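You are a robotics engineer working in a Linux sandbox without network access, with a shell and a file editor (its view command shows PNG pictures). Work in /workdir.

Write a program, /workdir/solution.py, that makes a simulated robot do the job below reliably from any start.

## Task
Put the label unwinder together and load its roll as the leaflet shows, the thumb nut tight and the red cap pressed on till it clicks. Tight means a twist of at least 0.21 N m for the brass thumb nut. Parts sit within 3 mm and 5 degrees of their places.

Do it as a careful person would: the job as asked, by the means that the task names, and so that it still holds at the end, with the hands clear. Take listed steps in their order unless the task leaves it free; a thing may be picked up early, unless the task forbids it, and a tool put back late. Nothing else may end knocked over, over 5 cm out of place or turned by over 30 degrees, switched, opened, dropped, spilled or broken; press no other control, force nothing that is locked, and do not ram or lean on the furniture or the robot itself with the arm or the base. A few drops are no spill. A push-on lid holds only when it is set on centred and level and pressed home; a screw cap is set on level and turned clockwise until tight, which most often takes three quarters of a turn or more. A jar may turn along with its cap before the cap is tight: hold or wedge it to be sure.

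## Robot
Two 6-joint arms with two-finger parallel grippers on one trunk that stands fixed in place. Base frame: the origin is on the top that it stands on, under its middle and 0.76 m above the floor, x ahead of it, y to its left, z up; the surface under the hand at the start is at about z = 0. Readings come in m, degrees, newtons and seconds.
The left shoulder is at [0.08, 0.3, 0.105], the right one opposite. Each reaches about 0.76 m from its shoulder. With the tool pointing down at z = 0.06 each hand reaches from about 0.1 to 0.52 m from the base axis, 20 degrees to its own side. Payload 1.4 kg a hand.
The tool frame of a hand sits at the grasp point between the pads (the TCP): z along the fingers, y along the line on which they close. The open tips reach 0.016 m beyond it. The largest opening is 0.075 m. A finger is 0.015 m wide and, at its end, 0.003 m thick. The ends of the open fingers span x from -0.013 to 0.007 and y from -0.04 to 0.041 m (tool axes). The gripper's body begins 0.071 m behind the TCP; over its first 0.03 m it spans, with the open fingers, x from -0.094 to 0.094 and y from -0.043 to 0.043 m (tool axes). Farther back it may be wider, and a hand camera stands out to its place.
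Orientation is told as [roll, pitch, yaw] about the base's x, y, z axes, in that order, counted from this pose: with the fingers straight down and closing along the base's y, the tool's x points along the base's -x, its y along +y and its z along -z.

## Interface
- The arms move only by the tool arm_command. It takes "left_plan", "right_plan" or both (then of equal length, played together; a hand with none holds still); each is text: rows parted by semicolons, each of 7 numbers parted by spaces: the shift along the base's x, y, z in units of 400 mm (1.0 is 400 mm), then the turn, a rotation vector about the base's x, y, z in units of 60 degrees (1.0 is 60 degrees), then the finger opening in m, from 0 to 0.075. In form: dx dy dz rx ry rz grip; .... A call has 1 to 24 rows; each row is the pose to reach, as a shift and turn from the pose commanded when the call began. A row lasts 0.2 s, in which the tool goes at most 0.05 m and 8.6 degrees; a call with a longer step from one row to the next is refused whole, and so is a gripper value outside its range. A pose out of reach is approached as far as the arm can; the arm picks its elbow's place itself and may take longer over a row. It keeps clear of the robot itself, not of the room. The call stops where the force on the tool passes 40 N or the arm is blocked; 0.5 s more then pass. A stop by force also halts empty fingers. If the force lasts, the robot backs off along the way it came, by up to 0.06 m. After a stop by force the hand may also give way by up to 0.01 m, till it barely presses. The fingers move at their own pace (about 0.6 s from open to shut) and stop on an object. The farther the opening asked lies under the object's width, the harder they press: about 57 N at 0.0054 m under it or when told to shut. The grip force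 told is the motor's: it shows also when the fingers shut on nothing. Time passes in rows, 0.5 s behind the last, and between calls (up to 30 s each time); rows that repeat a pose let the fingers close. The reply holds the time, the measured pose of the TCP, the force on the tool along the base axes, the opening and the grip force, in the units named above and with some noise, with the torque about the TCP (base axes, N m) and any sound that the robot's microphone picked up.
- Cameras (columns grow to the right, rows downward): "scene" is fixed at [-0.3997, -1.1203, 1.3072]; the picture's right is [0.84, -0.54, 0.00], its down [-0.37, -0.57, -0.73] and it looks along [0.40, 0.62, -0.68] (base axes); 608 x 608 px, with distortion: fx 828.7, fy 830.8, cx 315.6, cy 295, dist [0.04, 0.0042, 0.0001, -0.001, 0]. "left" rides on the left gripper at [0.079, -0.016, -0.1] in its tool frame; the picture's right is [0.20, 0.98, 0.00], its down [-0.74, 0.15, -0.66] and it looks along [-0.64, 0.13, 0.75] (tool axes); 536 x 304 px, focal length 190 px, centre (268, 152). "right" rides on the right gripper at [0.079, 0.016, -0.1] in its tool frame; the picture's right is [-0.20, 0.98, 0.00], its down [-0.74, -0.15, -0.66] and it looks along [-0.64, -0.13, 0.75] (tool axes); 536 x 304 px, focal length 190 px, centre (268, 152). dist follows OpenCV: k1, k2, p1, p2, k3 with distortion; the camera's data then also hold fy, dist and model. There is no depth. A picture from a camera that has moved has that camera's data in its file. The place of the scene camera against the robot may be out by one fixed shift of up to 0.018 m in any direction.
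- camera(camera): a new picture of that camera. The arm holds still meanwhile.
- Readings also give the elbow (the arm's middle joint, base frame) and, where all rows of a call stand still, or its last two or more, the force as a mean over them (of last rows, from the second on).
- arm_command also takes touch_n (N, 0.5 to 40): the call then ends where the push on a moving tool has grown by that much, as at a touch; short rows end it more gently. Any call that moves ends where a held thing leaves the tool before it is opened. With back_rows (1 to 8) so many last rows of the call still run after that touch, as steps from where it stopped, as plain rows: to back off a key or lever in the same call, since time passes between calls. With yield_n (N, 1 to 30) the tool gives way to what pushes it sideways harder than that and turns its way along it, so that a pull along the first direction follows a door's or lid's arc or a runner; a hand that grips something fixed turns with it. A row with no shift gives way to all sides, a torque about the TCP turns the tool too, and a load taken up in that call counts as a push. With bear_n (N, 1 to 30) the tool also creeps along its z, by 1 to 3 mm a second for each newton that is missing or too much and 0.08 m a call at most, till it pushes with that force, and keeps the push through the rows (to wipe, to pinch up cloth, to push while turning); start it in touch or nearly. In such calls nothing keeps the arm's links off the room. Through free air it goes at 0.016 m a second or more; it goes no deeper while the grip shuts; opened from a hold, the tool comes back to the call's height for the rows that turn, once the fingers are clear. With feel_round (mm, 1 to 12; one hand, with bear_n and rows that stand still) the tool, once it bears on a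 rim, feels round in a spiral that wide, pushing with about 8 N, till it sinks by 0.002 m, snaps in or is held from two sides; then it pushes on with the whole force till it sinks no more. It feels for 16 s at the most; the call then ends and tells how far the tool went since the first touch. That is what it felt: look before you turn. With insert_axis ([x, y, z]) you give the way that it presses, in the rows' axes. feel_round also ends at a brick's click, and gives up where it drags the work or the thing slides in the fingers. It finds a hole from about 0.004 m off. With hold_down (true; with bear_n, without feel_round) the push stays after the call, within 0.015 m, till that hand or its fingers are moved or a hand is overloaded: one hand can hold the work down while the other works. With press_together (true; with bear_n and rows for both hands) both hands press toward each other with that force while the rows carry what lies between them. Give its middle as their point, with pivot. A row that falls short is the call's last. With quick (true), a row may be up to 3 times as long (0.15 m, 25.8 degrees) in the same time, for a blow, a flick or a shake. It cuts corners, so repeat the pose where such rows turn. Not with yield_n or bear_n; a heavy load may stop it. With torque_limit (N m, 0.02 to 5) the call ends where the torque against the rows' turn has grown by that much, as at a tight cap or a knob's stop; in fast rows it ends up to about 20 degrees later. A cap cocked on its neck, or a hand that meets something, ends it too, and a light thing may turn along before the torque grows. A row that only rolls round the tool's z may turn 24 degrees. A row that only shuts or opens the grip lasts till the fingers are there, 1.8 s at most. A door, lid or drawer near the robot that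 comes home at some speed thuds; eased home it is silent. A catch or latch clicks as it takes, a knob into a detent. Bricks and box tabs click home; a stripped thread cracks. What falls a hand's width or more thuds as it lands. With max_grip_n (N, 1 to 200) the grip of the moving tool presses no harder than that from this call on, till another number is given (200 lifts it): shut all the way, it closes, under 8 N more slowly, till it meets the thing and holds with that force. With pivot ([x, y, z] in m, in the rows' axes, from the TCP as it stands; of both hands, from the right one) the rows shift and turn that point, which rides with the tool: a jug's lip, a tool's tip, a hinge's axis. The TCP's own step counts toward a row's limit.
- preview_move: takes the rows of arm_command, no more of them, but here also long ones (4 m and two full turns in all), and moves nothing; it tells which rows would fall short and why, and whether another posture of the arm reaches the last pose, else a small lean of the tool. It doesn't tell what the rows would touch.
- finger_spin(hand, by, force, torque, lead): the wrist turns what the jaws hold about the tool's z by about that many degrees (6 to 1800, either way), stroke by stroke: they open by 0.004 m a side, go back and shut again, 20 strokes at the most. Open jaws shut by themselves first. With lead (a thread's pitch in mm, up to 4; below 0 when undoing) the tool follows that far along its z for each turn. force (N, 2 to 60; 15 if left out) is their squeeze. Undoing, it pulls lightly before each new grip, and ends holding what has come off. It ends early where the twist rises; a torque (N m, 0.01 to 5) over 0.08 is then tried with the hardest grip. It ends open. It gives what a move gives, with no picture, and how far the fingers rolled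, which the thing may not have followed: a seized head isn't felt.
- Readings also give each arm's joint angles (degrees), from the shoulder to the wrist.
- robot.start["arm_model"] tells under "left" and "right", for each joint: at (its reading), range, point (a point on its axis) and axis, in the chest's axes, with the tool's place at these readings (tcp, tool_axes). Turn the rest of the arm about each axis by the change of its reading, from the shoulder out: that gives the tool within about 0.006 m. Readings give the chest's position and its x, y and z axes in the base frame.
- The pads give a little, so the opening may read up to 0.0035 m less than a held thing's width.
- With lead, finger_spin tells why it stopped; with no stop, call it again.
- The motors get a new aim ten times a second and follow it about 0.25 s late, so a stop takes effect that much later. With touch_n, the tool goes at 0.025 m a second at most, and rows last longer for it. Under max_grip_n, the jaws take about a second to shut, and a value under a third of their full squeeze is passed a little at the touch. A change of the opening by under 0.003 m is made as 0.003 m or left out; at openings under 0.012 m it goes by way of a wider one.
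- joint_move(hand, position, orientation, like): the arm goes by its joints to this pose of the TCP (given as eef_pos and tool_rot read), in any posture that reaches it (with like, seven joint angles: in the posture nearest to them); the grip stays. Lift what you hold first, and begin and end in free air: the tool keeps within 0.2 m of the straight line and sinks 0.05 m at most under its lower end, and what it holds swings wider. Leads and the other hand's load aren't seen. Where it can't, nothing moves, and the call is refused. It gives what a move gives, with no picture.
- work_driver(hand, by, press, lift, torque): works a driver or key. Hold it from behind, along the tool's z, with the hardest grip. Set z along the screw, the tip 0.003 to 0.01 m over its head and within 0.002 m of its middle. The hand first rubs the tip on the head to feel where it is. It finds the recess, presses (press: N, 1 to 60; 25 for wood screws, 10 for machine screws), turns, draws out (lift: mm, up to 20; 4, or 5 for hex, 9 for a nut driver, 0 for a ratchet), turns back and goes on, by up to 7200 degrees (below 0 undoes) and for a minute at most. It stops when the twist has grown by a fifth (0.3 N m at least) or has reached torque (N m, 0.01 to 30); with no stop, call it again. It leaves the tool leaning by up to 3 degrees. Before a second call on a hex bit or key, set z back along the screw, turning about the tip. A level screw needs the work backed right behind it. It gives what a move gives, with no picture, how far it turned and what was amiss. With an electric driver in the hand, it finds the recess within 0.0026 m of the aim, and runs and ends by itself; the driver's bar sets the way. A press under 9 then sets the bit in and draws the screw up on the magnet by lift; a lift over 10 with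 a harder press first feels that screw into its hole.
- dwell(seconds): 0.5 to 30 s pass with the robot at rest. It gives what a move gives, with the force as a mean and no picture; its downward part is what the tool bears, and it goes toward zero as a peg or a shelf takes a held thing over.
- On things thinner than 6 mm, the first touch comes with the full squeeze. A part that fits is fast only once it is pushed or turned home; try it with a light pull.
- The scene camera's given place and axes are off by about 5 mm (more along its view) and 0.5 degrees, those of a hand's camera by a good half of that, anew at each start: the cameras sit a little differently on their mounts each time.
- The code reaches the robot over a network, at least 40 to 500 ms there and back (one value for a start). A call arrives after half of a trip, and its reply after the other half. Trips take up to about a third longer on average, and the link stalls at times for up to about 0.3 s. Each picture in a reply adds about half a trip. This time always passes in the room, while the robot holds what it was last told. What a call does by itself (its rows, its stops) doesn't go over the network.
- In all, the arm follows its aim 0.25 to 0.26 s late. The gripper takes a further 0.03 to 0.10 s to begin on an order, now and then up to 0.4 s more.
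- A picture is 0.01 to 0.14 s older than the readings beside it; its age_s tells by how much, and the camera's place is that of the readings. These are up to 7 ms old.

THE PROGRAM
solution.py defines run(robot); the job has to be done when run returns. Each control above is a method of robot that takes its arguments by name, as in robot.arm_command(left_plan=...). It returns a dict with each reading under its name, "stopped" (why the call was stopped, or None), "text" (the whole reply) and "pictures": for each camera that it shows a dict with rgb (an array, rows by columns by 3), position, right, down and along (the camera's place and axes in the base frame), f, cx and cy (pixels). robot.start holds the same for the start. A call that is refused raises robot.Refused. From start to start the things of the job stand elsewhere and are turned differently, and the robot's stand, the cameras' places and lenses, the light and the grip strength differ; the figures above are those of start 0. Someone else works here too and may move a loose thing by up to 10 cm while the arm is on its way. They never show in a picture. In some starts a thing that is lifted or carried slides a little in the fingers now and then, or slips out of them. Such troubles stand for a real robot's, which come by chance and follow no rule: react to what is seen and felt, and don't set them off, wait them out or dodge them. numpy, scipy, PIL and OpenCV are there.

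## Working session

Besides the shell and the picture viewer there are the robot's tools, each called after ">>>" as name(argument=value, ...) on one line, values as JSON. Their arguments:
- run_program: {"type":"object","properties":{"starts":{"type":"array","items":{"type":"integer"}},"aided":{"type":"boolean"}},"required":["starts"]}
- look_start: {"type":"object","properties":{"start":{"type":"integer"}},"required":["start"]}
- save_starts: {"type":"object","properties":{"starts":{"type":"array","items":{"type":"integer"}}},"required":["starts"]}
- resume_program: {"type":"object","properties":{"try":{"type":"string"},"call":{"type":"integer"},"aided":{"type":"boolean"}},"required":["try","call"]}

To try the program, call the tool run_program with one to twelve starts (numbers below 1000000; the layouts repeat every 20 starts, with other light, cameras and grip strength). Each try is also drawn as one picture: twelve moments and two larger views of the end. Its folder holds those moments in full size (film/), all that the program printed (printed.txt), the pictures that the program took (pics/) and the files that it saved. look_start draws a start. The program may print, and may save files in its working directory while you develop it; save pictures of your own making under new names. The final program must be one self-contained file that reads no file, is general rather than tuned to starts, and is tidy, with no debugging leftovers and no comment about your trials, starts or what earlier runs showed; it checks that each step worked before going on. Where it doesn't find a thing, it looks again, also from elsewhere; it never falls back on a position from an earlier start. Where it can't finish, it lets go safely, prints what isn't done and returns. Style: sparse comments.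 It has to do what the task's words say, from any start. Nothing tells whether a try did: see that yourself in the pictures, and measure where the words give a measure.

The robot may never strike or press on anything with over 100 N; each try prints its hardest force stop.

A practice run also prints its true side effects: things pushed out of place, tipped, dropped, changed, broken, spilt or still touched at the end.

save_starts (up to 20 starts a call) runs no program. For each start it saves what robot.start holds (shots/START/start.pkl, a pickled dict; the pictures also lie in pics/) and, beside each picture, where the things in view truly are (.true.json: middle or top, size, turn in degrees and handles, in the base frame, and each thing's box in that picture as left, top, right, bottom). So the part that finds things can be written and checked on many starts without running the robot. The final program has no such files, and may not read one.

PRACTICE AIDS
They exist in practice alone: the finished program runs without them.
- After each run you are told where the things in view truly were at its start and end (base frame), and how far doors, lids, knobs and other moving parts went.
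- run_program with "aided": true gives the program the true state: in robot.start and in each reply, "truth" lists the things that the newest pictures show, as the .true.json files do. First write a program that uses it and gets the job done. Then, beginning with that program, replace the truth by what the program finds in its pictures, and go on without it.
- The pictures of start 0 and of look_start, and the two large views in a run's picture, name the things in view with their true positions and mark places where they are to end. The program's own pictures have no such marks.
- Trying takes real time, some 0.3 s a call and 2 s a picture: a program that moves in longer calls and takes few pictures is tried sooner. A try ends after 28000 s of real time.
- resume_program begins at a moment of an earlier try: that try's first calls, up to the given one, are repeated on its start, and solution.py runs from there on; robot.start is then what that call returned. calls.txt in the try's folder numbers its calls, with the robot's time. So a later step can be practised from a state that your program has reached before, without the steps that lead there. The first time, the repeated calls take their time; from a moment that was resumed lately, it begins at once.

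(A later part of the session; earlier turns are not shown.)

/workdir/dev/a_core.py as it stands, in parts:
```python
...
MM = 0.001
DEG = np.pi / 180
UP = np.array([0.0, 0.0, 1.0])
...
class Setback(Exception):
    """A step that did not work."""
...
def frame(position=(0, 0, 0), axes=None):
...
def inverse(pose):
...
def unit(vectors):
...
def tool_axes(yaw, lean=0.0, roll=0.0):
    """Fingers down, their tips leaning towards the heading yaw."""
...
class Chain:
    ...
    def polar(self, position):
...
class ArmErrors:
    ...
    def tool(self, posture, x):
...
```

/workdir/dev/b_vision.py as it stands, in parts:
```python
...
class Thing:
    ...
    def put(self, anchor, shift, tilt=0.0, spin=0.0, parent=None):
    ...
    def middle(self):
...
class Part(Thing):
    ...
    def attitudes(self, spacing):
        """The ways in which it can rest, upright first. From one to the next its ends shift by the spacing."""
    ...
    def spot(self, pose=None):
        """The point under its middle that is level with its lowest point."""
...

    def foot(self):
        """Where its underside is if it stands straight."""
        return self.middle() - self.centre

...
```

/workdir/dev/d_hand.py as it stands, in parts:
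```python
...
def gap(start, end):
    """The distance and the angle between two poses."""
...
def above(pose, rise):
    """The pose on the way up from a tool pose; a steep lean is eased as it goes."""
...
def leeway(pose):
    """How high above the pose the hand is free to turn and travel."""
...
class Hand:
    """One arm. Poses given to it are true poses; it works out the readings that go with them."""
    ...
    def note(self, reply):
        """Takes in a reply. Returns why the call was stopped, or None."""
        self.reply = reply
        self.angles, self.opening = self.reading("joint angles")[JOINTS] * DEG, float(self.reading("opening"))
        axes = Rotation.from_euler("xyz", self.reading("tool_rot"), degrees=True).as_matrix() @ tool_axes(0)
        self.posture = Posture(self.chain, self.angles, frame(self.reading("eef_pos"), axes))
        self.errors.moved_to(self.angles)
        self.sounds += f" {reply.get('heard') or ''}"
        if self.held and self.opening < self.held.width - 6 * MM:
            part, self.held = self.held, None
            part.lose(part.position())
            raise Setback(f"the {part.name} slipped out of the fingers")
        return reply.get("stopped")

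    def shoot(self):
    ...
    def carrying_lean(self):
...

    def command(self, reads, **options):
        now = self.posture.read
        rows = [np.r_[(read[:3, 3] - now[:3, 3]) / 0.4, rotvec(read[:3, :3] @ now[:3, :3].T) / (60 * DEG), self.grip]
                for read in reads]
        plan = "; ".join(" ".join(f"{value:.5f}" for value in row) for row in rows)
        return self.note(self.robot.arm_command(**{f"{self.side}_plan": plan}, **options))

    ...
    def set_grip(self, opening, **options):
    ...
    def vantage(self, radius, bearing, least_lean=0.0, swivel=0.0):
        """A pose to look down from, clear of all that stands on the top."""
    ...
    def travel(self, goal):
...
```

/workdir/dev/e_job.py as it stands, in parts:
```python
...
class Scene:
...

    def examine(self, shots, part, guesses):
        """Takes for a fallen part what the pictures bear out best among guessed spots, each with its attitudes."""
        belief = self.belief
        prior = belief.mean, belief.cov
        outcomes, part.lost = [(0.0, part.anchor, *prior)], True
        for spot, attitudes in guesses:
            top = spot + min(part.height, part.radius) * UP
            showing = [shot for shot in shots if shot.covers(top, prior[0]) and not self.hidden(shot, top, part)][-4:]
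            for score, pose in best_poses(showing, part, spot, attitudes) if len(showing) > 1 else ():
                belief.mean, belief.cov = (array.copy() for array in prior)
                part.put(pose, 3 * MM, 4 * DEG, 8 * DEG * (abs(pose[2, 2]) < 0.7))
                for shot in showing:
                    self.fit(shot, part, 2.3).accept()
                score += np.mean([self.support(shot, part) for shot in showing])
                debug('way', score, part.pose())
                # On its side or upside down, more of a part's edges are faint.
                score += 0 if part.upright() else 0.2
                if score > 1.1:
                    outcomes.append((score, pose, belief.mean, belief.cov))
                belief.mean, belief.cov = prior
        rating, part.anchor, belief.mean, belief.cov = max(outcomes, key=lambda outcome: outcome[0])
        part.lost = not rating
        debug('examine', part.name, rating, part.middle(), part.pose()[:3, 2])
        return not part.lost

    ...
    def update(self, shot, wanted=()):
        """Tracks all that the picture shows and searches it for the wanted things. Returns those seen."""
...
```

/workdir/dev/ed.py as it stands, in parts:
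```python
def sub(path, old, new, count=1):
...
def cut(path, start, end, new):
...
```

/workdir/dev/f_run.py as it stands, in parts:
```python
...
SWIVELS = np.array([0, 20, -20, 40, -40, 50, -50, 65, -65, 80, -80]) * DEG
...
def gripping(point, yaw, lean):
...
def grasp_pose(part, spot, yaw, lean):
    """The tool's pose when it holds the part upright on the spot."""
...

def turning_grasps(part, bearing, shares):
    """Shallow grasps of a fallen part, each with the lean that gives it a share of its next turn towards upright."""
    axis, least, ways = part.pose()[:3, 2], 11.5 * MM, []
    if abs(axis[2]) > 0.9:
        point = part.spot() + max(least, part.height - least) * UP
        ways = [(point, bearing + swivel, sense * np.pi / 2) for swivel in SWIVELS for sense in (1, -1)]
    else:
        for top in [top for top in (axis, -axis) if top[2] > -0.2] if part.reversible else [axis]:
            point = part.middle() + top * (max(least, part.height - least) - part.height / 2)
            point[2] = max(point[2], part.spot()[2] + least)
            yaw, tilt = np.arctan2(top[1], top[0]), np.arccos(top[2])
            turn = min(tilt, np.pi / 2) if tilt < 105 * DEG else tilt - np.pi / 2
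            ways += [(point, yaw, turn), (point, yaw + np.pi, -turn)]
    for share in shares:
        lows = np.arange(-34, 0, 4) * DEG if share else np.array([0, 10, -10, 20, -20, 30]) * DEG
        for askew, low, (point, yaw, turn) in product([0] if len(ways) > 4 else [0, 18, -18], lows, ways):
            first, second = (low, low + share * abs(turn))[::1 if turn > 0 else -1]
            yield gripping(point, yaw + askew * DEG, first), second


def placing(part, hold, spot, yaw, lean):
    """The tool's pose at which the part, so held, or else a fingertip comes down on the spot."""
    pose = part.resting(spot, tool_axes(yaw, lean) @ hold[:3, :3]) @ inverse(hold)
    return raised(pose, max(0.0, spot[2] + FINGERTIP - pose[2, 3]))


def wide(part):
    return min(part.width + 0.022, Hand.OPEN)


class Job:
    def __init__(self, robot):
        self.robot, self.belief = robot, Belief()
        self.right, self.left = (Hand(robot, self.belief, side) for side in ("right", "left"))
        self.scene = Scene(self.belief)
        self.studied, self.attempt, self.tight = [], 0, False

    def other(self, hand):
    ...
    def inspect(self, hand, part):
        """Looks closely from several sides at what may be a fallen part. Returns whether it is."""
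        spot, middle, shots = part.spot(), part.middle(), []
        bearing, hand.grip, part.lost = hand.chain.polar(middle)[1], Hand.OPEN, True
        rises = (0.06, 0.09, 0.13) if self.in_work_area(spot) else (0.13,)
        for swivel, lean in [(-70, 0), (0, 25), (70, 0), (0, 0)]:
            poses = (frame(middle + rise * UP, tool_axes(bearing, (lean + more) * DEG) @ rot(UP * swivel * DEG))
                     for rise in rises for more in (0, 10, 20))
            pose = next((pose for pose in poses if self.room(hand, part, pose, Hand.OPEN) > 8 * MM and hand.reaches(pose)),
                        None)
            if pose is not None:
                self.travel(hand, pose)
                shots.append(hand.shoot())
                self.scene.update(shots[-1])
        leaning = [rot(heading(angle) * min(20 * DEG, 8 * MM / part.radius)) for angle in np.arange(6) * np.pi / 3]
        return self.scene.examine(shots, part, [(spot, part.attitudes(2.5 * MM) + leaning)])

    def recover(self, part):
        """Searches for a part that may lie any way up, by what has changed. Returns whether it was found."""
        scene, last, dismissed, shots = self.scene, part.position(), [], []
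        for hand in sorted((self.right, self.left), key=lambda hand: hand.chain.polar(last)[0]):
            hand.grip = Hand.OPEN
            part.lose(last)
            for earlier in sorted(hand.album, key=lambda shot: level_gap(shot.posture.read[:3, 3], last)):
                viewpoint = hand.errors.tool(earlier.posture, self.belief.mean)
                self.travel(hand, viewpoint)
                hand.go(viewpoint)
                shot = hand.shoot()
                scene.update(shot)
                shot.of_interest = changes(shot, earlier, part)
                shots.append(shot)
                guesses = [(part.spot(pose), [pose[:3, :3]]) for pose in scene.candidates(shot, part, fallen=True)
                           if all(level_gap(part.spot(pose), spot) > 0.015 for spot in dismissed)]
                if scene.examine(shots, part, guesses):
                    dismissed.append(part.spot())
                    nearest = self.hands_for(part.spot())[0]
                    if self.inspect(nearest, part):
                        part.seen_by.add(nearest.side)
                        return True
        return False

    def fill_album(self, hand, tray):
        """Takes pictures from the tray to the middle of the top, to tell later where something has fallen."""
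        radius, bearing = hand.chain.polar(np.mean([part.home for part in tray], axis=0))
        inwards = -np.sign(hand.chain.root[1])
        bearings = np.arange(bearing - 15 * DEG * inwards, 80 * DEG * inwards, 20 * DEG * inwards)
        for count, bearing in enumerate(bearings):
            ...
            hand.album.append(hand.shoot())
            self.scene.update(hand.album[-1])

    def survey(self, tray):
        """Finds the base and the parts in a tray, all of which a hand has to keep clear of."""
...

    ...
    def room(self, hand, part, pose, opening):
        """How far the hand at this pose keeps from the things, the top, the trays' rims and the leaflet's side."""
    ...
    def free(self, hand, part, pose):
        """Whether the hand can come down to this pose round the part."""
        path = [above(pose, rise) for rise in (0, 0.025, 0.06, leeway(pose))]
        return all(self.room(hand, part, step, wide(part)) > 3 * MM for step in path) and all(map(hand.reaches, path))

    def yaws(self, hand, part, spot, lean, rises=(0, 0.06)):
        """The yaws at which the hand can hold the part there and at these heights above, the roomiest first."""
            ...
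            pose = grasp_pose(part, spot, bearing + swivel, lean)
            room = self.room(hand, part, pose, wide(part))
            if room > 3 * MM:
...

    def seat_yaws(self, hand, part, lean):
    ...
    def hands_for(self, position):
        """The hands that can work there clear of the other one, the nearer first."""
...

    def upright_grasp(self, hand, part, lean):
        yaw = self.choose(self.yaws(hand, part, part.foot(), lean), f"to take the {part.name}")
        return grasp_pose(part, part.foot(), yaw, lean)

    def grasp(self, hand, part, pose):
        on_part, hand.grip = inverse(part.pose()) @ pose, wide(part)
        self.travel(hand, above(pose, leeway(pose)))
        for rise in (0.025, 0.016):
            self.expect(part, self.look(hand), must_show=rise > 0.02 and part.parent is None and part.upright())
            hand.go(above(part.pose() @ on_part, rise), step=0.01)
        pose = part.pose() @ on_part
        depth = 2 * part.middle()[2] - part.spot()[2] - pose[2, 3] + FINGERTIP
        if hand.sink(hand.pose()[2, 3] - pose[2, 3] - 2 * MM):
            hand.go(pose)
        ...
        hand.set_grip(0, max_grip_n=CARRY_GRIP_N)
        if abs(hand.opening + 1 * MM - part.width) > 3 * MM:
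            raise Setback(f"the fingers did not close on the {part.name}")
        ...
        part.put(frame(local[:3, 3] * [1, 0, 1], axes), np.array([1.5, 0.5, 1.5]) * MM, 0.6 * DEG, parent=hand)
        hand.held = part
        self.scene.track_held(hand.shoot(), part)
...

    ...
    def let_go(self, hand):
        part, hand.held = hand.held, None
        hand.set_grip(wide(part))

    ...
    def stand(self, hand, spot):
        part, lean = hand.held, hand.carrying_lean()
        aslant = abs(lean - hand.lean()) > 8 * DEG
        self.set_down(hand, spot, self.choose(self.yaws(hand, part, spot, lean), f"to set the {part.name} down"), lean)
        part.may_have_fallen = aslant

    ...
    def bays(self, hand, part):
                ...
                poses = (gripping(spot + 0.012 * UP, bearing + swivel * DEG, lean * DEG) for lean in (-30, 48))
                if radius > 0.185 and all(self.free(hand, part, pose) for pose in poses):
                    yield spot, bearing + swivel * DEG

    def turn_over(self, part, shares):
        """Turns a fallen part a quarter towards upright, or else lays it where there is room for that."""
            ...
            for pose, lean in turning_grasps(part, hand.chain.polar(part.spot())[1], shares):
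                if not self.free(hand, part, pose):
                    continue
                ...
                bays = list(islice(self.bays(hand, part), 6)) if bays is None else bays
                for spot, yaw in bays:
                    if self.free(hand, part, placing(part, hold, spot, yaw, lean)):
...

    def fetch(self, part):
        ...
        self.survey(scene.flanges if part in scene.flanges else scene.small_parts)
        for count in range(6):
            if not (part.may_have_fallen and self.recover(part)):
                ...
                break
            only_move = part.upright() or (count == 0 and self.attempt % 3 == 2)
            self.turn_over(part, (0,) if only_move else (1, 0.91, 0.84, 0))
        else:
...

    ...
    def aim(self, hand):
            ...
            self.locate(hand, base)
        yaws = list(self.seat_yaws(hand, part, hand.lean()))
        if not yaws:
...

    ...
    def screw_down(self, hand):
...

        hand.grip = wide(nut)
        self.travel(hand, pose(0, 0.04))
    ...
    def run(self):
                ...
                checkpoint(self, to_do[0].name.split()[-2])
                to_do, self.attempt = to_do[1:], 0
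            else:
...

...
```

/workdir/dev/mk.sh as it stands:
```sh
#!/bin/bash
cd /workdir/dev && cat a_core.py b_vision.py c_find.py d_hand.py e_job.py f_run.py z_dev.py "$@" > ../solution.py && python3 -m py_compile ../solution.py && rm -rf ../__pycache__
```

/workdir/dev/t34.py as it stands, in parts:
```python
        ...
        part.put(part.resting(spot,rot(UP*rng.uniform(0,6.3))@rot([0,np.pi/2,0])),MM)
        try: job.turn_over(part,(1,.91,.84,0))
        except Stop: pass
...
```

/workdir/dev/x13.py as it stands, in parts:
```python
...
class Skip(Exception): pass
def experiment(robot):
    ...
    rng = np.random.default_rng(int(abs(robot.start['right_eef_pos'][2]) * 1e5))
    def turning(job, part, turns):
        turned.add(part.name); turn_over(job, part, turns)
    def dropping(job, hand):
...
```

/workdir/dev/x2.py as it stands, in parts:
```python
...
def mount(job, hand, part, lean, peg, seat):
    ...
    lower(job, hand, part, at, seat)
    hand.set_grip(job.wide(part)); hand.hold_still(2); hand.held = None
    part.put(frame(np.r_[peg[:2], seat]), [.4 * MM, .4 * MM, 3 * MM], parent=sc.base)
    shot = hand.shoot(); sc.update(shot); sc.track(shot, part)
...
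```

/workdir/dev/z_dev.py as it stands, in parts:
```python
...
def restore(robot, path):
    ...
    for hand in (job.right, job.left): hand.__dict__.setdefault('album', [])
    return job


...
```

```bash
cd /workdir/dev; mkdir -p old/v8; cp a_core.py b_vision.py c_find.py d_hand.py e_job.py f_run.py z_dev.py old/v8/; python3 - <<'E'
from ed import *
sub('b_vision.py','''    def foot(self):''','''    def span(self, tool):
        """Its extent between the fingers of a tool at that pose."""
        along = abs(self.pose()[:3, 2] @ tool[:3, 1])
        ends, rims = self.sections[:, 1:] * along, self.sections[:, :1] * np.sqrt(max(0.0, 1 - along ** 2))
        return (ends + rims).max() - (ends - rims).min() if along > 0.6 else self.width

    def foot(self):''')
sub('d_hand.py','self.opening < self.held.width - 6 * MM','self.opening < min(self.held.width, self.held.span(self.pose())) - 6 * MM')
sub('d_hand.py','''    def command(self, reads''','''    def holds_aslant(self):
        return (tool_axes(0, self.carrying_lean()) @ self.held.local(self.belief.mean)[:3, 2])[2] < np.cos(10 * DEG)

    def command(self, reads''')
sub('e_job.py','def examine(self, shots, part, guesses):','def examine(self, shots, part, guesses, views):')
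sub('e_job.py','if len(showing) > 1 else ():','if len(showing) >= views else ():')
f='f_run.py'
cut(f,'def turning_grasps(','def placing(','''def turning_grasps(part, bearing):
    """Shallow grasps, each with a lean to set the part down at; first those that turn it most towards upright."""
    axis, least, ways = part.pose()[:3, 2], 11.5 * MM, []
    level, lowest = np.array([0, 10, -10, 20, -20, 30]) * DEG, np.r_[-np.inf, -np.inf, part.spot()[2] + least]
    on_end, reach = abs(axis[2]) > 0.9, max(least, part.height - least)
    if on_end:
        ways = [(part.spot() + reach * UP, bearing + swivel, turn * DEG) for swivel in SWIVELS for turn in (90, -90)]
    else:
        for top in [top for top in (axis, -axis) if top[2] > -0.2] if part.reversible else [axis]:
            point = np.maximum(part.middle() + top * (reach - part.height / 2), lowest)
            yaw, tilt = np.arctan2(top[1], top[0]), np.arccos(top[2])
            turn = min(tilt, np.pi / 2) if tilt < 105 * DEG else tilt - np.pi / 2
            ways += [(point, yaw, turn), (point, yaw + np.pi, -turn)]
    for share in [0] if part.upright() else [1, 0.91, 0.84, 0]:
        lows = np.arange(-34, 0, 4) * DEG if share else level
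        for askew, low, (point, yaw, turn) in product([0] if on_end else [0, 18, -18], lows, ways):
            first, second = (low, low + share * abs(turn))[::1 if turn > 0 else -1]
            yield gripping(point, yaw + askew * DEG, first), second
    for lean, across in product(level, [] if on_end else [90, -90]):
        yield gripping(np.maximum(part.middle(), lowest), np.arctan2(axis[1], axis[0]) + across * DEG, lean), lean


''')
sub(f,'''def wide(part):
    return min(part.width + 0.022, Hand.OPEN)''','''def wide(span):
    return min(span + 0.022, Hand.OPEN)''')
sub(f,'self.studied, self.attempt, self.tight = [], 0, False','self.studied, self.grasps, self.attempt, self.tight = [], [], 0, False')
sub(f,'part.attitudes(2.5 * MM) + leaning)])','part.attitudes(2.5 * MM) + leaning)], views=2)')
sub(f,'scene.examine(shots, part, guesses):','scene.examine(shots, part, guesses, views=1):')
cut(f,'        bearings = np.arange(bearing - 15','    def survey','''        sweep = np.arange(bearing - 15 * DEG * inwards, 80 * DEG * inwards, 20 * DEG * inwards)
        places = [(0.14 if i % 2 else max(0.25, radius - 0.04 * (i + 1)), angle) for i, angle in enumerate(sweep)]
        for place in [(radius - 0.02, bearing + 3 * DEG * inwards)] + places:
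            self.travel(hand, hand.vantage(*place))
            hand.album.append(hand.shoot())
            self.scene.update(hand.album[-1])

''')
sub(f,'''        return all(self.room(hand, part, step, wide(part)) > 3 * MM for step in path) and all(map(hand.reaches, path))
''','''        opening = wide(part.span(pose))
        return all(self.room(hand, part, step, opening) > 3 * MM for step in path) and all(map(hand.reaches, path))

    def times_tried(self, pose):
        """How often the fingers have already gone for a part about here and this way round."""
        return sum(gap(pose, other)[0] < 0.02 and abs(pose[:3, 1] @ other[:3, 1]) > 0.85 for other in self.grasps)
''')
sub(f,'room = self.room(hand, part, pose, wide(part))','room = self.room(hand, part, pose, wide(part.width))')
cut(f,'    def upright_grasp(','        self.travel(hand, above(pose, leeway(pose)))','''    def upright_grasp(self, hand, part, lean):
        poses = [grasp_pose(part, part.foot(), yaw, lean) for yaw in self.yaws(hand, part, part.foot(), lean)]
        if not poses:
            raise Setback(f"no hand pose to take the {part.name}")
        return min(poses, key=self.times_tried)

    def grasp(self, hand, part, pose):
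        on_part, span = inverse(part.pose()) @ pose, part.span(pose)
        hand.grip = wide(span)
''')
sub(f,'''        pose = part.pose() @ on_part
        depth''','''        pose = part.pose() @ on_part
        self.grasps.append(pose)
        depth''')
cut(f,'        if abs(hand.opening + 1 * MM - part.width) > 3 * MM:','        hand.held = part','''        if not -4 * MM < hand.opening - span < 1.6 * MM:
            raise Setback(f"the fingers did not close on the {part.name}")
        local = inverse(hand.pose()) @ part.pose()
        if span == part.width:
            upright = unit(local[:3, 2] * [1, 0, 1])
            local = frame(local[:3, 3] * [1, 0, 1], np.c_[np.cross([0, 1, 0], upright), [0, 1, 0], upright])
        part.put(local, np.array([1.5, 0.5, 1.5]) * MM, 0.6 * DEG, parent=hand)
''')
sub(f,'''        part, hand.held = hand.held, None
        hand.set_grip(wide(part))''','''        hand.held = None
        hand.set_grip(wide(hand.opening))''')
sub(f,'''        part, lean = hand.held, hand.carrying_lean()
        aslant = abs(lean - hand.lean()) > 8 * DEG
''','''        part, lean, aslant = hand.held, hand.carrying_lean(), hand.holds_aslant()
''')
sub(f,'radius > 0.185 and','radius > 0.205 and')
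cut(f,'    def turn_over(','                if not self.free(hand, part, pose):','''    def turn_over(self, part):
        """Turns a fallen part a quarter towards upright, or else lays it where there is room for that."""
        for hand in self.hands_for(part.spot()):
            bays, grasps = None, turning_grasps(part, hand.chain.polar(part.spot())[1])
            for pose, lean in sorted(grasps, key=lambda grasp: self.times_tried(grasp[0])):
''')
sub(f,'for spot, yaw in bays:','for spot, yaw in bays[self.attempt // 2:] + bays:')
sub(f,'''            only_move = part.upright() or (count == 0 and self.attempt % 3 == 2)
            self.turn_over(part, (0,) if only_move else (1, 0.91, 0.84, 0))''','''            self.turn_over(part)''')
sub(f,'for count in range(6):','for _ in range(6):')
sub(f,'yaws = list(self.seat_yaws(hand, part, hand.lean()))','yaws = [] if hand.holds_aslant() else list(self.seat_yaws(hand, part, hand.lean()))')
sub(f,'wide(nut)','wide(nut.width)')
sub(f,'to_do, self.attempt = to_do[1:], 0','to_do, self.grasps, self.attempt = to_do[1:], [], 0')
sub('x13.py','def turning(job, part, turns):','def turning(job, part):')
sub('x13.py','turn_over(job, part, turns)','turn_over(job, part)')
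sub('t34.py','job.turn_over(part,(1,.91,.84,0))','job.turn_over(part)')
sub('z_dev.py',"    return job\n","    job.__dict__.setdefault('grasps', [])\n    return job\n")
E
grep -n "wide(" f_run.py; ./mk.sh x0.py; (python3 t34.py 0 > /tmp/a.txt & python3 t34.py 1 > /tmp/b.txt; wait); cat /tmp/a.txt /tmp/b.txt
```

```text
67:def wide(span):
251:        opening = wide(part.span(pose))
266:            room = self.room(hand, part, pose, wide(part.width))
338:        hand.grip = wide(span)
381:        hand.set_grip(wide(hand.opening))
586:        hand.grip = wide(nut.width)
start22 24s r-34/56 r-30/60 r-34/56 r-34/56 r-30/60 r-30/60 r-22/60 r-0/0
start24 87s r-0/0 r-0/0 r-0/0 r-30/60 r-30/60 NONE(s0.7 r0.29 x0.35 sp74 po174 sw-31 bays6) NONE(s0.9 r0.15 x0.21 sp73 po33 sw88 bays6) r-30/60
start26 37s r42/-34 r42/-34 r42/-34 r-30/60 r-30/60 r-0/0 NONE(s0.9 r0.31 x0.30 sp82 po35 sw-43 bays6) r-30/60
start29 56s r42/-34 r42/-34 r-34/56 r-30/60 r-30/60 r-34/56 r-10/-10 r-18/58
start34 59s r-0/0 r-0/0 r-0/0 r-0/0 r-30/60 r20/20 r-0/0 l-18/58
start38 43s r30/30 r10/10 r20/20 r-34/56 r-34/56 r-10/-10 r-22/60 r-34/56
start23 36s r30/30 r42/-34 r42/-34 r-34/56 r-30/60 r10/10 r-34/56 r-10/-10
start25 22s r42/-34 r42/-34 r42/-34 r48/-34 r-30/60 r-34/56 r56/-34 r48/-34
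start27 48s r20/20 r-0/0 r10/10 r-22/60 r-34/56 r-22/60 r-10/-10 l-0/0
start31 31s r-0/0 r-0/0 r-0/0 r-30/60 NONE(s0.5 r0.32 x0.37 sp94 po136 sw-17 bays6) NONE(s0.7 r0.34 x0.39 sp111 po69 sw-4 bays6) NONE(s0.9 r0.29 x0.32 sp76 po30 sw-90 bays6) r-0/0
start36 11s r42/-34 r42/-34 r42/-34 r-30/60 r-34/56 r-30/60 r-34/56 r-30/60
start39 7s r-34/56 r-30/60 r-34/56 r-30/60 r-34/56 r-30/60 NONE(s0.9 r0.38 x0.28 sp66 po55 sw-13 bays6) l-34/56
```

>>> run_program(starts=[20,21,44,28,30,32,33,35,37,42,47,59])

```text
start 20: the program ran to its end; ended at 844 s after 470 calls; force stops 0; side effects: none; picture: runs/028_start20/film.png
truly, at the start (base frame, m): unwinder base middle [0.178, 0.052, 0.053], turned 20.0 degrees; brake collar middle [0.398, -0.303, 0.01], turned -79.0 degrees; blue hub flange middle [0.333, 0.404, 0.017], turned -92.0 degrees; blank label roll middle [0.488, -0.291, 0.025], turned -79.0 degrees; orange top flange middle [0.46, 0.399, 0.013], turned -92.0 degrees; guide roller middle [0.509, -0.373, 0.029], turned -79.0 degrees; brass thumb nut middle [0.438, -0.377, 0.012], turned -79.0 degrees; red post cap middle [0.378, -0.373, 0.012], turned -79.0 degrees; unwinder parts tray middle [0.441, -0.341, 0.01], turned -79.0 degrees; flange tray middle [0.396, 0.402, 0.005], turned -92.0 degrees; status card middle [0.438, -0.535, 0.033], turned -90.0 degrees; done sign stand middle [0.499, -0.535, 0.026], turned -90.0 degrees; in-progress sign stand middle [0.299, -0.535, 0.026], turned -90.0 degrees; left end divider middle [0.495, 0.544, 0.045], turned -91.0 degrees; status card middle [0.652, 0.429, 0.033], turned -91.0 degrees; status card middle [0.238, -0.535, 0.033], turned -90.0 degrees
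truly, at the end (base frame, m): unwinder base middle [0.178, 0.052, 0.053], turned 20.0 degrees; blue hub flange middle [0.145, 0.04, 0.039], turned 177.0 degrees; orange top flange middle [0.144, 0.041, 0.079], turned 145.0 degrees; brass thumb nut middle [0.145, 0.04, 0.096], turned -8.0 degrees; red post cap middle [0.248, 0.057, 0.086], turned -5.0 degrees; status card middle [0.238, -0.535, 0.033], turned -90.0 degrees; in-progress sign stand middle [0.299, -0.535, 0.026], turned -90.0 degrees; flange tray middle [0.396, 0.402, 0.005], turned -92.0 degrees; status card middle [0.438, -0.535, 0.033], turned -90.0 degrees; unwinder parts tray middle [0.44, -0.34, 0.01], turned -79.0 degrees; done sign stand middle [0.499, -0.535, 0.026], turned -90.0 degrees; left end divider middle [0.495, 0.544, 0.045], turned -91.0 degrees; spare lane divider middle [0.515, -0.625, 0.045], turned -90.0 degrees; label unwinder leaflet middle [0.569, 0.044, 0.133], turned -83.0 degrees; spare lane divider middle [0.515, -0.675, 0.045], turned -90.0 degrees
The unwinder is assembled.

start 21: the program ran to its end; ended at 1157 s after 625 calls; force stops 1, the hardest at 40 N; side effects: none; picture: runs/028_start21/film.png
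truly, at the start (base frame, m): unwinder base middle [0.215, -0.009, 0.053], turned -145.0 degrees; brake collar middle [0.288, -0.288, 0.01], turned -77.0 degrees; blue hub flange middle [0.31, 0.357, 0.017], turned -84.0 degrees; blank label roll middle [0.376, -0.272, 0.025], turned -77.0 degrees; orange top flange middle [0.437, 0.369, 0.013], turned -84.0 degrees; guide roller middle [0.401, -0.354, 0.029], turned -77.0 degrees; brass thumb nut middle [0.33, -0.36, 0.012], turned -77.0 degrees; red post cap middle [0.27, -0.359, 0.012], turned -77.0 degrees; flange tray middle [0.374, 0.363, 0.005], turned -84.0 degrees; unwinder parts tray middle [0.332, -0.324, 0.01], turned -77.0 degrees; status card middle [0.438, -0.535, 0.033], turned -90.0 degrees; done sign stand middle [0.499, -0.535, 0.026], turned -90.0 degrees; in-progress sign stand middle [0.299, -0.535, 0.026], turned -90.0 degrees; left end divider middle [0.495, 0.544, 0.045], turned -91.0 degrees; status card middle [0.652, 0.429, 0.033], turned -91.0 degrees; status card middle [0.238, -0.535, 0.033], turned -90.0 degrees
truly, at the end (base frame, m): unwinder base middle [0.215, -0.009, 0.053], turned -144.0 degrees; blue hub flange middle [0.244, 0.011, 0.039], turned 88.0 degrees; blank label roll middle [0.244, 0.01, 0.05], turned -50.0 degrees; orange top flange middle [0.244, 0.011, 0.079], turned 27.0 degrees; guide roller middle [0.148, -0.032, 0.051], turned 4.0 degrees; brass thumb nut middle [0.243, 0.011, 0.096], turned 1.0 degrees; status card middle [0.238, -0.535, 0.033], turned -90.0 degrees; in-progress sign stand middle [0.299, -0.535, 0.026], turned -90.0 degrees; flange tray middle [0.374, 0.363, 0.005], turned -85.0 degrees; unwinder parts tray middle [0.333, -0.32,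 0.01], turned -78.0 degrees; status card middle [0.438, -0.535, 0.033], turned -90.0 degrees; done sign stand middle [0.499, -0.535, 0.026], turned -90.0 degrees; left end divider middle [0.495, 0.544, 0.045], turned -91.0 degrees; spare lane divider middle [0.515, -0.625, 0.045], turned -90.0 degrees; label unwinder leaflet middle [0.574, 0.041, 0.133], turned -88.0 degrees; spare lane divider middle [0.515, -0.675, 0.045], turned -90.0 degrees
The unwinder is assembled.

start 44: the program ran to its end; ended at 982 s after 542 calls; force stops 0; side effects: none; picture: runs/028_start44/film.png
truly, at the start (base frame, m): unwinder base middle [0.299, -0.199, 0.053], turned -167.0 degrees; brake collar middle [0.232, -0.518, 0.01], turned -106.0 degrees; blue hub flange middle [0.3, 0.146, 0.017], turned -95.0 degrees; blank label roll middle [0.317, -0.547, 0.025], turned -106.0 degrees; orange top flange middle [0.428, 0.134, 0.013], turned -95.0 degrees; guide roller middle [0.299, -0.63, 0.029], turned -106.0 degrees; brass thumb nut middle [0.234, -0.601, 0.012], turned -106.0 degrees; red post cap middle [0.183, -0.571, 0.012], turned -106.0 degrees; left end divider middle [0.445, 0.294, 0.045], turned -91.0 degrees; label unwinder leaflet middle [0.545, -0.216, 0.133], turned -89.0 degrees; flange tray middle [0.364, 0.14, 0.005], turned -95.0 degrees; status card middle [0.602, 0.179, 0.033], turned -91.0 degrees; tall carton middle [0.317, 0.545, 0.143], turned -97.0 degrees; pending sign stand middle [0.663, 0.178, 0.026], turned -91.0 degrees; flat carton middle [0.623, 0.506, 0.053], turned -100.0 degrees; unwinder parts tray middle [0.253, -0.571, 0.01], turned -106.0 degrees
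truly, at the end (base frame, m): unwinder base middle [0.299, -0.199, 0.053], turned -167.0 degrees; blue hub flange middle [0.333, -0.192, 0.039], turned 152.0 degrees; orange top flange middle [0.333, -0.191, 0.079], turned 143.0 degrees; guide roller middle [0.229, -0.195, 0.051], turned -20.0 degrees; brass thumb nut middle [0.333, -0.191, 0.096], turned -99.0 degrees; red post cap middle [0.228, -0.196, 0.086], turned -5.0 degrees; unwinder parts tray middle [0.253, -0.568, 0.01], turned -107.0 degrees; left end divider middle [0.445, 0.294, 0.045], turned -91.0 degrees; tall carton middle [0.317, 0.545, 0.143], turned -97.0 degrees; flange tray middle [0.364, 0.14, 0.005], turned -95.0 degrees; status card middle [0.188, -0.785, 0.033], turned -90.0 degrees; in-progress sign stand middle [0.249, -0.785, 0.026], turned -90.0 degrees; status card middle [0.602, 0.179, 0.033], turned -91.0 degrees; label unwinder leaflet middle [0.545, -0.216, 0.133], turned -89.0 degrees; status card middle [0.388, -0.785, 0.033], turned -90.0 degrees; brown-taped carton middle [0.61, 0.544, 0.195], turned -93.0 degrees
The unwinder is assembled.

start 28: the program ran to its end; ended at 783 s after 458 calls; force stops 0; side effects: none; picture: runs/028_start28/film.png
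truly, at the start (base frame, m): unwinder base middle [0.209, 0.046, 0.053], turned 121.0 degrees; brake collar middle [0.303, -0.308, 0.01], turned -82.0 degrees; blue hub flange middle [0.295, 0.372, 0.017], turned -99.0 degrees; blank label roll middle [0.393, -0.299, 0.025], turned -82.0 degrees; orange top flange middle [0.421, 0.351, 0.013], turned -99.0 degrees; guide roller middle [0.41, -0.383, 0.029], turned -82.0 degrees; brass thumb nut middle [0.339, -0.383, 0.012], turned -82.0 degrees; red post cap middle [0.28, -0.377, 0.012], turned -82.0 degrees; flange tray middle [0.358, 0.362, 0.005], turned -99.0 degrees; unwinder parts tray middle [0.344, -0.347, 0.01], turned -82.0 degrees; status card middle [0.438, -0.535, 0.033], turned -90.0 degrees; done sign stand middle [0.499, -0.535, 0.026], turned -90.0 degrees; in-progress sign stand middle [0.299, -0.535, 0.026], turned -90.0 degrees; left end divider middle [0.495, 0.544, 0.045], turned -91.0 degrees; status card middle [0.652, 0.429, 0.033], turned -91.0 degrees; status card middle [0.238, -0.535, 0.033], turned -90.0 degrees
truly, at the end (base frame, m): unwinder base middle [0.209, 0.047, 0.053], turned 121.0 degrees; blue hub flange middle [0.227, 0.017, 0.039], turned -157.0 degrees; blank label roll middle [0.228, 0.017, 0.05], turned -18.0 degrees; orange top flange middle [0.227, 0.017, 0.079], turned -168.0 degrees; guide roller middle [0.191, 0.116, 0.051], turned -16.0 degrees; brass thumb nut middle [0.227, 0.017, 0.096], turned 0.0 degrees; red post cap middle [0.191, 0.115, 0.086], turned 8.0 degrees; status card middle [0.238, -0.535, 0.033], turned -90.0 degrees; flange tray middle [0.358, 0.362, 0.005], turned -99.0 degrees; in-progress sign stand middle [0.299, -0.535, 0.026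], turned -90.0 degrees; unwinder parts tray middle [0.344, -0.347, 0.01], turned -82.0 degrees; status card middle [0.438, -0.535, 0.033], turned -90.0 degrees; done sign stand middle [0.499, -0.535, 0.026], turned -90.0 degrees; left end divider middle [0.495, 0.544, 0.045], turned -91.0 degrees; spare lane divider middle [0.515, -0.625, 0.045], turned -90.0 degrees; label unwinder leaflet middle [0.547, 0.014, 0.133], turned -102.0 degrees
The unwinder is assembled.

start 30: the program ran to its end; ended at 909 s after 467 calls; force stops 0; side effects: none; picture: runs/028_start30/film.png
truly, at the start (base frame, m): unwinder base middle [0.252, -0.131, 0.053], turned -160.0 degrees; brake collar middle [0.313, -0.488, 0.01], turned -99.0 degrees; blue hub flange middle [0.246, 0.133, 0.017], turned -87.0 degrees; blank label roll middle [0.401, -0.507, 0.025], turned -99.0 degrees; orange top flange middle [0.374, 0.14, 0.013], turned -87.0 degrees; guide roller middle [0.393, -0.592, 0.029], turned -99.0 degrees; brass thumb nut middle [0.325, -0.571, 0.012], turned -99.0 degrees; red post cap middle [0.27, -0.548, 0.012], turned -99.0 degrees; left end divider middle [0.495, 0.344, 0.045], turned -91.0 degrees; unwinder parts tray middle [0.341, -0.538, 0.01], turned -99.0 degrees; flange tray middle [0.31, 0.137, 0.005], turned -87.0 degrees; status card middle [0.238, -0.735, 0.033], turned -90.0 degrees; in-progress sign stand middle [0.299, -0.735, 0.026], turned -90.0 degrees; status card middle [0.652, 0.229, 0.033], turned -91.0 degrees; tall carton middle [0.367, 0.595, 0.143], turned -97.0 degrees; pending sign stand middle [0.713, 0.228, 0.026], turned -91.0 degrees
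truly, at the end (base frame, m): unwinder base middle [0.252, -0.131, 0.053], turned -160.0 degrees; blue hub flange middle [0.285, -0.119, 0.039], turned -158.0 degrees; blank label roll middle [0.286, -0.119, 0.05], turned -83.0 degrees; orange top flange middle [0.285, -0.118, 0.079], turned 177.0 degrees; guide roller middle [0.182, -0.136, 0.051], turned -59.0 degrees; brass thumb nut middle [0.285, -0.119, 0.096], turned -46.0 degrees; red post cap middle [0.181, -0.136, 0.086], turned 14.0 degrees; flange tray middle [0.31, 0.137, 0.005], turned -87.0 degrees; unwinder parts tray middle [0.339, -0.538, 0.01], turned -99.0 degrees; status card middle [0.238, -0.735, 0.033], turned -90.0 degrees; in-progress sign stand middle [0.299, -0.735, 0.026], turned -90.0 degrees; status card middle [0.438, -0.735, 0.033], turned -90.0 degrees; status card middle [0.652, 0.229, 0.033], turned -91.0 degrees; done sign stand middle [0.499, -0.735, 0.026], turned -90.0 degrees
The unwinder is assembled.

start 32: the program ran to its end; ended at 986 s after 516 calls; force stops 0; side effects: none; picture: runs/028_start32/film.png
truly, at the start (base frame, m): unwinder base middle [0.229, -0.216, 0.053], turned 60.0 degrees; brake collar middle [0.231, -0.566, 0.01], turned -83.0 degrees; blue hub flange middle [0.318, 0.094, 0.017], turned -72.0 degrees; blank label roll middle [0.321, -0.559, 0.025], turned -83.0 degrees; orange top flange middle [0.44, 0.132, 0.013], turned -72.0 degrees; guide roller middle [0.337, -0.643, 0.029], turned -83.0 degrees; brass thumb nut middle [0.266, -0.642, 0.012], turned -83.0 degrees; red post cap middle [0.206, -0.634, 0.012], turned -83.0 degrees; left end divider middle [0.445, 0.294, 0.045], turned -91.0 degrees; status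 card middle [0.188, -0.785, 0.033], turned -90.0 degrees; flange tray middle [0.379, 0.113, 0.005], turned -72.0 degrees; in-progress sign stand middle [0.249, -0.785, 0.026], turned -90.0 degrees; unwinder parts tray middle [0.271, -0.606, 0.01], turned -83.0 degrees; status card middle [0.602, 0.179, 0.033], turned -91.0 degrees; tall carton middle [0.317, 0.545, 0.143], turned -97.0 degrees; pending sign stand middle [0.663, 0.178, 0.026], turned -91.0 degrees
truly, at the end (base frame, m): unwinder base middle [0.229, -0.216, 0.053], turned 60.0 degrees; blue hub flange middle [0.212, -0.247, 0.039], turned -151.0 degrees; blank label roll middle [0.213, -0.247, 0.05], turned -42.0 degrees; orange top flange middle [0.212, -0.247, 0.079], turned -175.0 degrees; guide roller middle [0.281, -0.167, 0.051], turned -44.0 degrees; brass thumb nut middle [0.212, -0.247, 0.096], turned -6.0 degrees; red post cap middle [0.28, -0.167, 0.086], turned 11.0 degrees; left end divider middle [0.445, 0.294, 0.045], turned -91.0 degrees; unwinder parts tray middle [0.271, -0.605, 0.01], turned -83.0 degrees; flange tray middle [0.379, 0.113, 0.005], turned -72.0 degrees; label unwinder leaflet middle [0.469, -0.255, 0.133], turned -96.0 degrees; status card middle [0.188, -0.785, 0.033], turned -90.0 degrees; in-progress sign stand middle [0.249, -0.785, 0.026], turned -90.0 degrees; status card middle [0.388, -0.785, 0.033], turned -90.0 degrees
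The unwinder is assembled.

start 33: the program ran to its end; ended at 766 s after 452 calls; force stops 0; side effects: none; picture: runs/028_start33/film.png
truly, at the start (base frame, m): unwinder base middle [0.21, -0.048, 0.053], turned 180.0 degrees; brake collar middle [0.313, -0.396, 0.01], turned -94.0 degrees; blue hub flange middle [0.271, 0.262, 0.017], turned -88.0 degrees; blank label roll middle [0.402, -0.407, 0.025], turned -94.0 degrees; orange top flange middle [0.399, 0.267, 0.013], turned -88.0 degrees; guide roller middle [0.402, -0.492, 0.029], turned -94.0 degrees; brass thumb nut middle [0.332, -0.477, 0.012], turned -94.0 degrees; red post cap middle [0.276, -0.458, 0.012], turned -94.0 degrees; flange tray middle [0.335, 0.265, 0.005], turned -88.0 degrees; unwinder parts tray middle [0.345, -0.443, 0.01], turned -94.0 degrees; status card middle [0.238, -0.635, 0.033], turned -90.0 degrees; in-progress sign stand middle [0.299, -0.635, 0.026], turned -90.0 degrees; left end divider middle [0.495, 0.444, 0.045], turned -91.0 degrees; status card middle [0.438, -0.635, 0.033], turned -90.0 degrees; status card middle [0.652, 0.329, 0.033], turned -91.0 degrees; done sign stand middle [0.499, -0.635, 0.026], turned -90.0 degrees
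truly, at the end (base frame, m): unwinder base middle [0.21, -0.048, 0.053], turned 180.0 degrees; blue hub flange middle [0.244, -0.049, 0.039], turned -132.0 degrees; blank label roll middle [0.245, -0.048, 0.05], turned 42.0 degrees; orange top flange middle [0.245, -0.049, 0.079], turned -146.0 degrees; guide roller middle [0.142, -0.027, 0.051], turned -10.0 degrees; brass thumb nut middle [0.245, -0.048, 0.096], turned -41.0 degrees; red post cap middle [0.142, -0.028, 0.086], turned 14.0 degrees; flange tray middle [0.335, 0.265, 0.005], turned -88.0 degrees; unwinder parts tray middle [0.345, -0.443, 0.01], turned -94.0 degrees; status card middle [0.238, -0.635, 0.033], turned -90.0 degrees; in-progress sign stand middle [0.299, -0.635, 0.026], turned -90.0 degrees; left end divider middle [0.495, 0.444, 0.045], turned -91.0 degrees; status card middle [0.438, -0.635, 0.033], turned -90.0 degrees; done sign stand middle [0.499, -0.635, 0.026], turned -90.0 degrees; tall carton middle [0.367, 0.695, 0.143], turned -97.0 degrees; status card middle [0.652, 0.329, 0.033], turned -91.0 degrees
The unwinder is assembled.

start 35: the program ran to its end; ended at 1123 s after 633 calls; force stops 0; side effects: none; picture: runs/028_start35/film.png
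truly, at the start (base frame, m): unwinder base middle [0.205, -0.145, 0.053], turned -63.0 degrees; brake collar middle [0.258, -0.427, 0.01], turned -88.0 degrees; blue hub flange middle [0.259, 0.218, 0.017], turned -90.0 degrees; blank label roll middle [0.348, -0.429, 0.025], turned -88.0 degrees; orange top flange middle [0.387, 0.217, 0.013], turned -90.0 degrees; guide roller middle [0.356, -0.514, 0.029], turned -88.0 degrees; brass thumb nut middle [0.286, -0.506, 0.012], turned -88.0 degrees; red post cap middle [0.228, -0.493, 0.012], turned -88.0 degrees; left end divider middle [0.445, 0.394, 0.045], turned -91.0 degrees; unwinder parts tray middle [0.295, -0.471, 0.01], turned -88.0 degrees; flange tray middle [0.323, 0.218, 0.005], turned -90.0 degrees; status card middle [0.188, -0.685, 0.033], turned -90.0 degrees; in-progress sign stand middle [0.249, -0.685, 0.026], turned -90.0 degrees; status card middle [0.602, 0.279, 0.033], turned -91.0 degrees; status card middle [0.388, -0.685, 0.033], turned -90.0 degrees; pending sign stand middle [0.663, 0.278, 0.026], turned -91.0 degrees
truly, at the end (base frame, m): unwinder base middle [0.205, -0.145, 0.053], turned -63.0 degrees; blue hub flange middle [0.188, -0.114, 0.039], turned -151.0 degrees; orange top flange middle [0.188, -0.114, 0.079], turned -154.0 degrees; guide roller middle [0.218, -0.214, 0.051], turned -21.0 degrees; brass thumb nut middle [0.189, -0.114, 0.096], turned -35.0 degrees; red post cap middle [0.217, -0.215, 0.086], turned -7.0 degrees; flange tray middle [0.323, 0.217, 0.005], turned -90.0 degrees; unwinder parts tray middle [0.295, -0.47, 0.01], turned -88.0 degrees; left end divider middle [0.445, 0.394, 0.045], turned -91.0 degrees; status card middle [0.188, -0.685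, 0.033], turned -90.0 degrees; in-progress sign stand middle [0.249, -0.685, 0.026], turned -90.0 degrees; tall carton middle [0.317, 0.645, 0.143], turned -97.0 degrees; status card middle [0.388, -0.685, 0.033], turned -90.0 degrees; status card middle [0.602, 0.279, 0.033], turned -91.0 degrees; done sign stand middle [0.449, -0.685, 0.026], turned -90.0 degrees; pending sign stand middle [0.663, 0.278, 0.026], turned -91.0 degrees
The unwinder is assembled.

start 37: the program ran to its end; ended at 755 s after 491 calls; force stops 0; side effects: none; picture: runs/028_start37/film.png
truly, at the start (base frame, m): unwinder base middle [0.284, -0.059, 0.053], turned 91.0 degrees; brake collar middle [0.433, -0.367, 0.01], turned -89.0 degrees; blue hub flange middle [0.268, 0.277, 0.017], turned -93.0 degrees; blank label roll middle [0.523, -0.371, 0.025], turned -89.0 degrees; orange top flange middle [0.396, 0.27, 0.013], turned -93.0 degrees; guide roller middle [0.529, -0.456, 0.029], turned -89.0 degrees; brass thumb nut middle [0.459, -0.447, 0.012], turned -89.0 degrees; red post cap middle [0.401, -0.433, 0.012], turned -89.0 degrees; flange tray middle [0.332, 0.273, 0.005], turned -93.0 degrees; unwinder parts tray middle [0.469, -0.412, 0.01], turned -89.0 degrees; left end divider middle [0.495, 0.444, 0.045], turned -91.0 degrees; label unwinder leaflet middle [0.497, -0.068, 0.133], turned -80.0 degrees; status card middle [0.652, 0.329, 0.033], turned -91.0 degrees; pending sign stand middle [0.713, 0.328, 0.026], turned -91.0 degrees; status card middle [0.438, -0.635, 0.033], turned -90.0 degrees; done sign stand middle [0.499, -0.635, 0.026], turned -90.0 degrees
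truly, at the end (base frame, m): unwinder base middle [0.284, -0.059, 0.053], turned 91.0 degrees; blue hub flange middle [0.285, -0.094, 0.039], turned -127.0 degrees; blank label roll middle [0.285, -0.094, 0.05], turned -38.0 degrees; orange top flange middle [0.284, -0.094, 0.079], turned -148.0 degrees; guide roller middle [0.303, 0.009, 0.051], turned -59.0 degrees; brass thumb nut middle [0.284, -0.094, 0.096], turned 5.0 degrees; flange tray middle [0.332, 0.273, 0.005], turned -93.0 degrees; status card middle [0.238, -0.635, 0.033], turned -90.0 degrees; in-progress sign stand middle [0.299, -0.635, 0.026], turned -90.0 degrees; left end divider middle [0.495, 0.444, 0.045], turned -91.0 degrees; unwinder parts tray middle [0.467, -0.412, 0.01], turned -90.0 degrees; status card middle [0.438, -0.635, 0.033], turned -90.0 degrees; done sign stand middle [0.499, -0.635, 0.026], turned -90.0 degrees; tall carton middle [0.367, 0.695, 0.143], turned -97.0 degrees
The unwinder is assembled.

start 42: the program ran to its end; ended at 912 s after 536 calls; force stops 0; side effects: none; picture: runs/028_start42/film.png
truly, at the start (base frame, m): unwinder base middle [0.258, -0.152, 0.053], turned 79.0 degrees; brake collar middle [0.228, -0.433, 0.01], turned -94.0 degrees; blue hub flange middle [0.293, 0.243, 0.017], turned -103.0 degrees; blank label roll middle [0.317, -0.445, 0.025], turned -94.0 degrees; orange top flange middle [0.418, 0.215, 0.013], turned -103.0 degrees; guide roller middle [0.316, -0.53, 0.029], turned -94.0 degrees; brass thumb nut middle [0.247, -0.515, 0.012], turned -94.0 degrees; red post cap middle [0.19, -0.496, 0.012], turned -94.0 degrees; unwinder parts tray middle [0.259, -0.481, 0.01], turned -94.0 degrees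; flange tray middle [0.356, 0.229, 0.005], turned -103.0 degrees; left end divider middle [0.445, 0.394, 0.045], turned -91.0 degrees; status card middle [0.188, -0.685, 0.033], turned -90.0 degrees; status card middle [0.602, 0.279, 0.033], turned -91.0 degrees; in-progress sign stand middle [0.249, -0.685, 0.026], turned -90.0 degrees; pending sign stand middle [0.663, 0.278, 0.026], turned -91.0 degrees; status card middle [0.388, -0.685, 0.033], turned -90.0 degrees
truly, at the end (base frame, m): unwinder base middle [0.258, -0.152, 0.053], turned 79.0 degrees; brake collar middle [0.252, -0.187, 0.02], turned -83.0 degrees; blue hub flange middle [0.252, -0.186, 0.039], turned 140.0 degrees; blank label roll middle [0.252, -0.185, 0.05], turned -58.0 degrees; orange top flange middle [0.252, -0.186, 0.079], turned 139.0 degrees; guide roller middle [0.291, -0.089, 0.051], turned -6.0 degrees; brass thumb nut middle [0.252, -0.187, 0.096], turned -66.0 degrees; red post cap middle [0.29, -0.089, 0.086], turned 9.0 degrees; unwinder parts tray middle [0.259, -0.481, 0.01], turned -94.0 degrees; flange tray middle [0.356, 0.229, 0.005], turned -103.0 degrees; left end divider middle [0.445, 0.394, 0.045], turned -91.0 degrees; status card middle [0.188, -0.685, 0.033], turned -90.0 degrees; in-progress sign stand middle [0.249, -0.685, 0.026], turned -90.0 degrees; status card middle [0.388, -0.685, 0.033], turned -90.0 degrees; tall carton middle [0.317, 0.645, 0.143], turned -97.0 degrees; status card middle [0.602, 0.279, 0.033], turned -91.0 degrees
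The unwinder is assembled.

start 47: the program ran to its end; ended at 906 s after 534 calls; force stops 1, the hardest at 60 N; side effects: none; picture: runs/028_start47/film.png
truly, at the start (base frame, m): unwinder base middle [0.189, -0.036, 0.053], turned 8.0 degrees; brake collar middle [0.41, -0.395, 0.01], turned -80.0 degrees; blue hub flange middle [0.344, 0.303, 0.017], turned -102.0 degrees; blank label roll middle [0.499, -0.385, 0.025], turned -80.0 degrees; orange top flange middle [0.469, 0.277, 0.013], turned -102.0 degrees; guide roller middle [0.519, -0.468, 0.029], turned -80.0 degrees; brass thumb nut middle [0.448, -0.47, 0.012], turned -80.0 degrees; red post cap middle [0.388, -0.465, 0.012], turned -80.0 degrees; flange tray middle [0.406, 0.29, 0.005], turned -102.0 degrees; status card middle [0.238, -0.635, 0.033], turned -90.0 degrees; in-progress sign stand middle [0.299, -0.635, 0.026], turned -90.0 degrees; left end divider middle [0.495, 0.444, 0.045], turned -91.0 degrees; unwinder parts tray middle [0.452, -0.433, 0.01], turned -80.0 degrees; status card middle [0.438, -0.635, 0.033], turned -90.0 degrees; status card middle [0.652, 0.329, 0.033], turned -91.0 degrees; done sign stand middle [0.499, -0.635, 0.026], turned -90.0 degrees
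truly, at the end (base frame, m): unwinder base middle [0.189, -0.036, 0.053], turned 8.0 degrees; blue hub flange middle [0.154, -0.041, 0.039], turned 176.0 degrees; blank label roll middle [0.154, -0.041, 0.05], turned -84.0 degrees; orange top flange middle [0.154, -0.041, 0.079], turned 173.0 degrees; guide roller middle [0.26, -0.045, 0.051], turned -9.0 degrees; brass thumb nut middle [0.155, -0.041, 0.096], turned -19.0 degrees; red post cap middle [0.259, -0.046, 0.086], turned 5.0 degrees; flange tray middle [0.406, 0.29, 0.005], turned -102.0 degrees; status card middle [0.238, -0.635, 0.033], turned -90.0 degrees; in-progress sign stand middle [0.299, -0.635, 0.026], turned -90.0 degrees; unwinder parts tray middle [0.451, -0.437, 0.01], turned -79.0 degrees; left end divider middle [0.495, 0.444, 0.045], turned -91.0 degrees; status card middle [0.438, -0.635, 0.033], turned -90.0 degrees; done sign stand middle [0.499, -0.635, 0.026], turned -90.0 degrees; status card middle [0.652, 0.329, 0.033], turned -91.0 degrees
The unwinder is assembled.

start 59: the program ran to its end; ended at 1142 s after 617 calls; force stops 4, the hardest at 44 N; side effects: none; picture: runs/028_start59/film.png
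truly, at the start (base frame, m): unwinder base middle [0.211, -0.051, 0.053], turned 38.0 degrees; brake collar middle [0.224, -0.345, 0.01], turned -89.0 degrees; blue hub flange middle [0.241, 0.334, 0.017], turned -105.0 degrees; blank label roll middle [0.314, -0.348, 0.025], turned -89.0 degrees; orange top flange middle [0.365, 0.3, 0.013], turned -105.0 degrees; guide roller middle [0.321, -0.432, 0.029], turned -89.0 degrees; brass thumb nut middle [0.251, -0.424, 0.012], turned -89.0 degrees; red post cap middle [0.192, -0.41, 0.012], turned -89.0 degrees; unwinder parts tray middle [0.26, -0.389, 0.01], turned -89.0 degrees; flange tray middle [0.303, 0.317, 0.005], turned -105.0 degrees; in-progress sign stand middle [0.249, -0.585, 0.026], turned -90.0 degrees; status card middle [0.188, -0.585, 0.033], turned -90.0 degrees; status card middle [0.388, -0.585, 0.033], turned -90.0 degrees; done sign stand middle [0.449, -0.585, 0.026], turned -90.0 degrees; left end divider middle [0.445, 0.494, 0.045], turned -91.0 degrees; status card middle [0.602, 0.379, 0.033], turned -91.0 degrees
truly, at the end (base frame, m): unwinder base middle [0.211, -0.051, 0.053], turned 38.0 degrees; blue hub flange middle [0.184, -0.072, 0.039], turned 48.0 degrees; blank label roll middle [0.183, -0.072, 0.05], turned -117.0 degrees; orange top flange middle [0.183, -0.072, 0.079], turned 53.0 degrees; guide roller middle [0.277, -0.024, 0.051], turned -13.0 degrees; brass thumb nut middle [0.183, -0.072, 0.096], turned -21.0 degrees; flange tray middle [0.303, 0.317, 0.005], turned -105.0 degrees; unwinder parts tray middle [0.262, -0.387, 0.01], turned -89.0 degrees; status card middle [0.187, -0.584, 0.033], turned -90.0 degrees; in-progress sign stand middle [0.248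, -0.584, 0.026], turned -90.0 degrees; status card middle [0.388, -0.585, 0.033], turned -90.0 degrees; left end divider middle [0.445, 0.494, 0.045], turned -91.0 degrees; done sign stand middle [0.449, -0.585, 0.026], turned -90.0 degrees; status card middle [0.602, 0.379, 0.033], turned -91.0 degrees; spare lane divider middle [0.465, -0.675, 0.045], turned -90.0 degrees; spare lane divider middle [0.465, -0.725, 0.045], turned -90.0 degrees
The unwinder is assembled.
```

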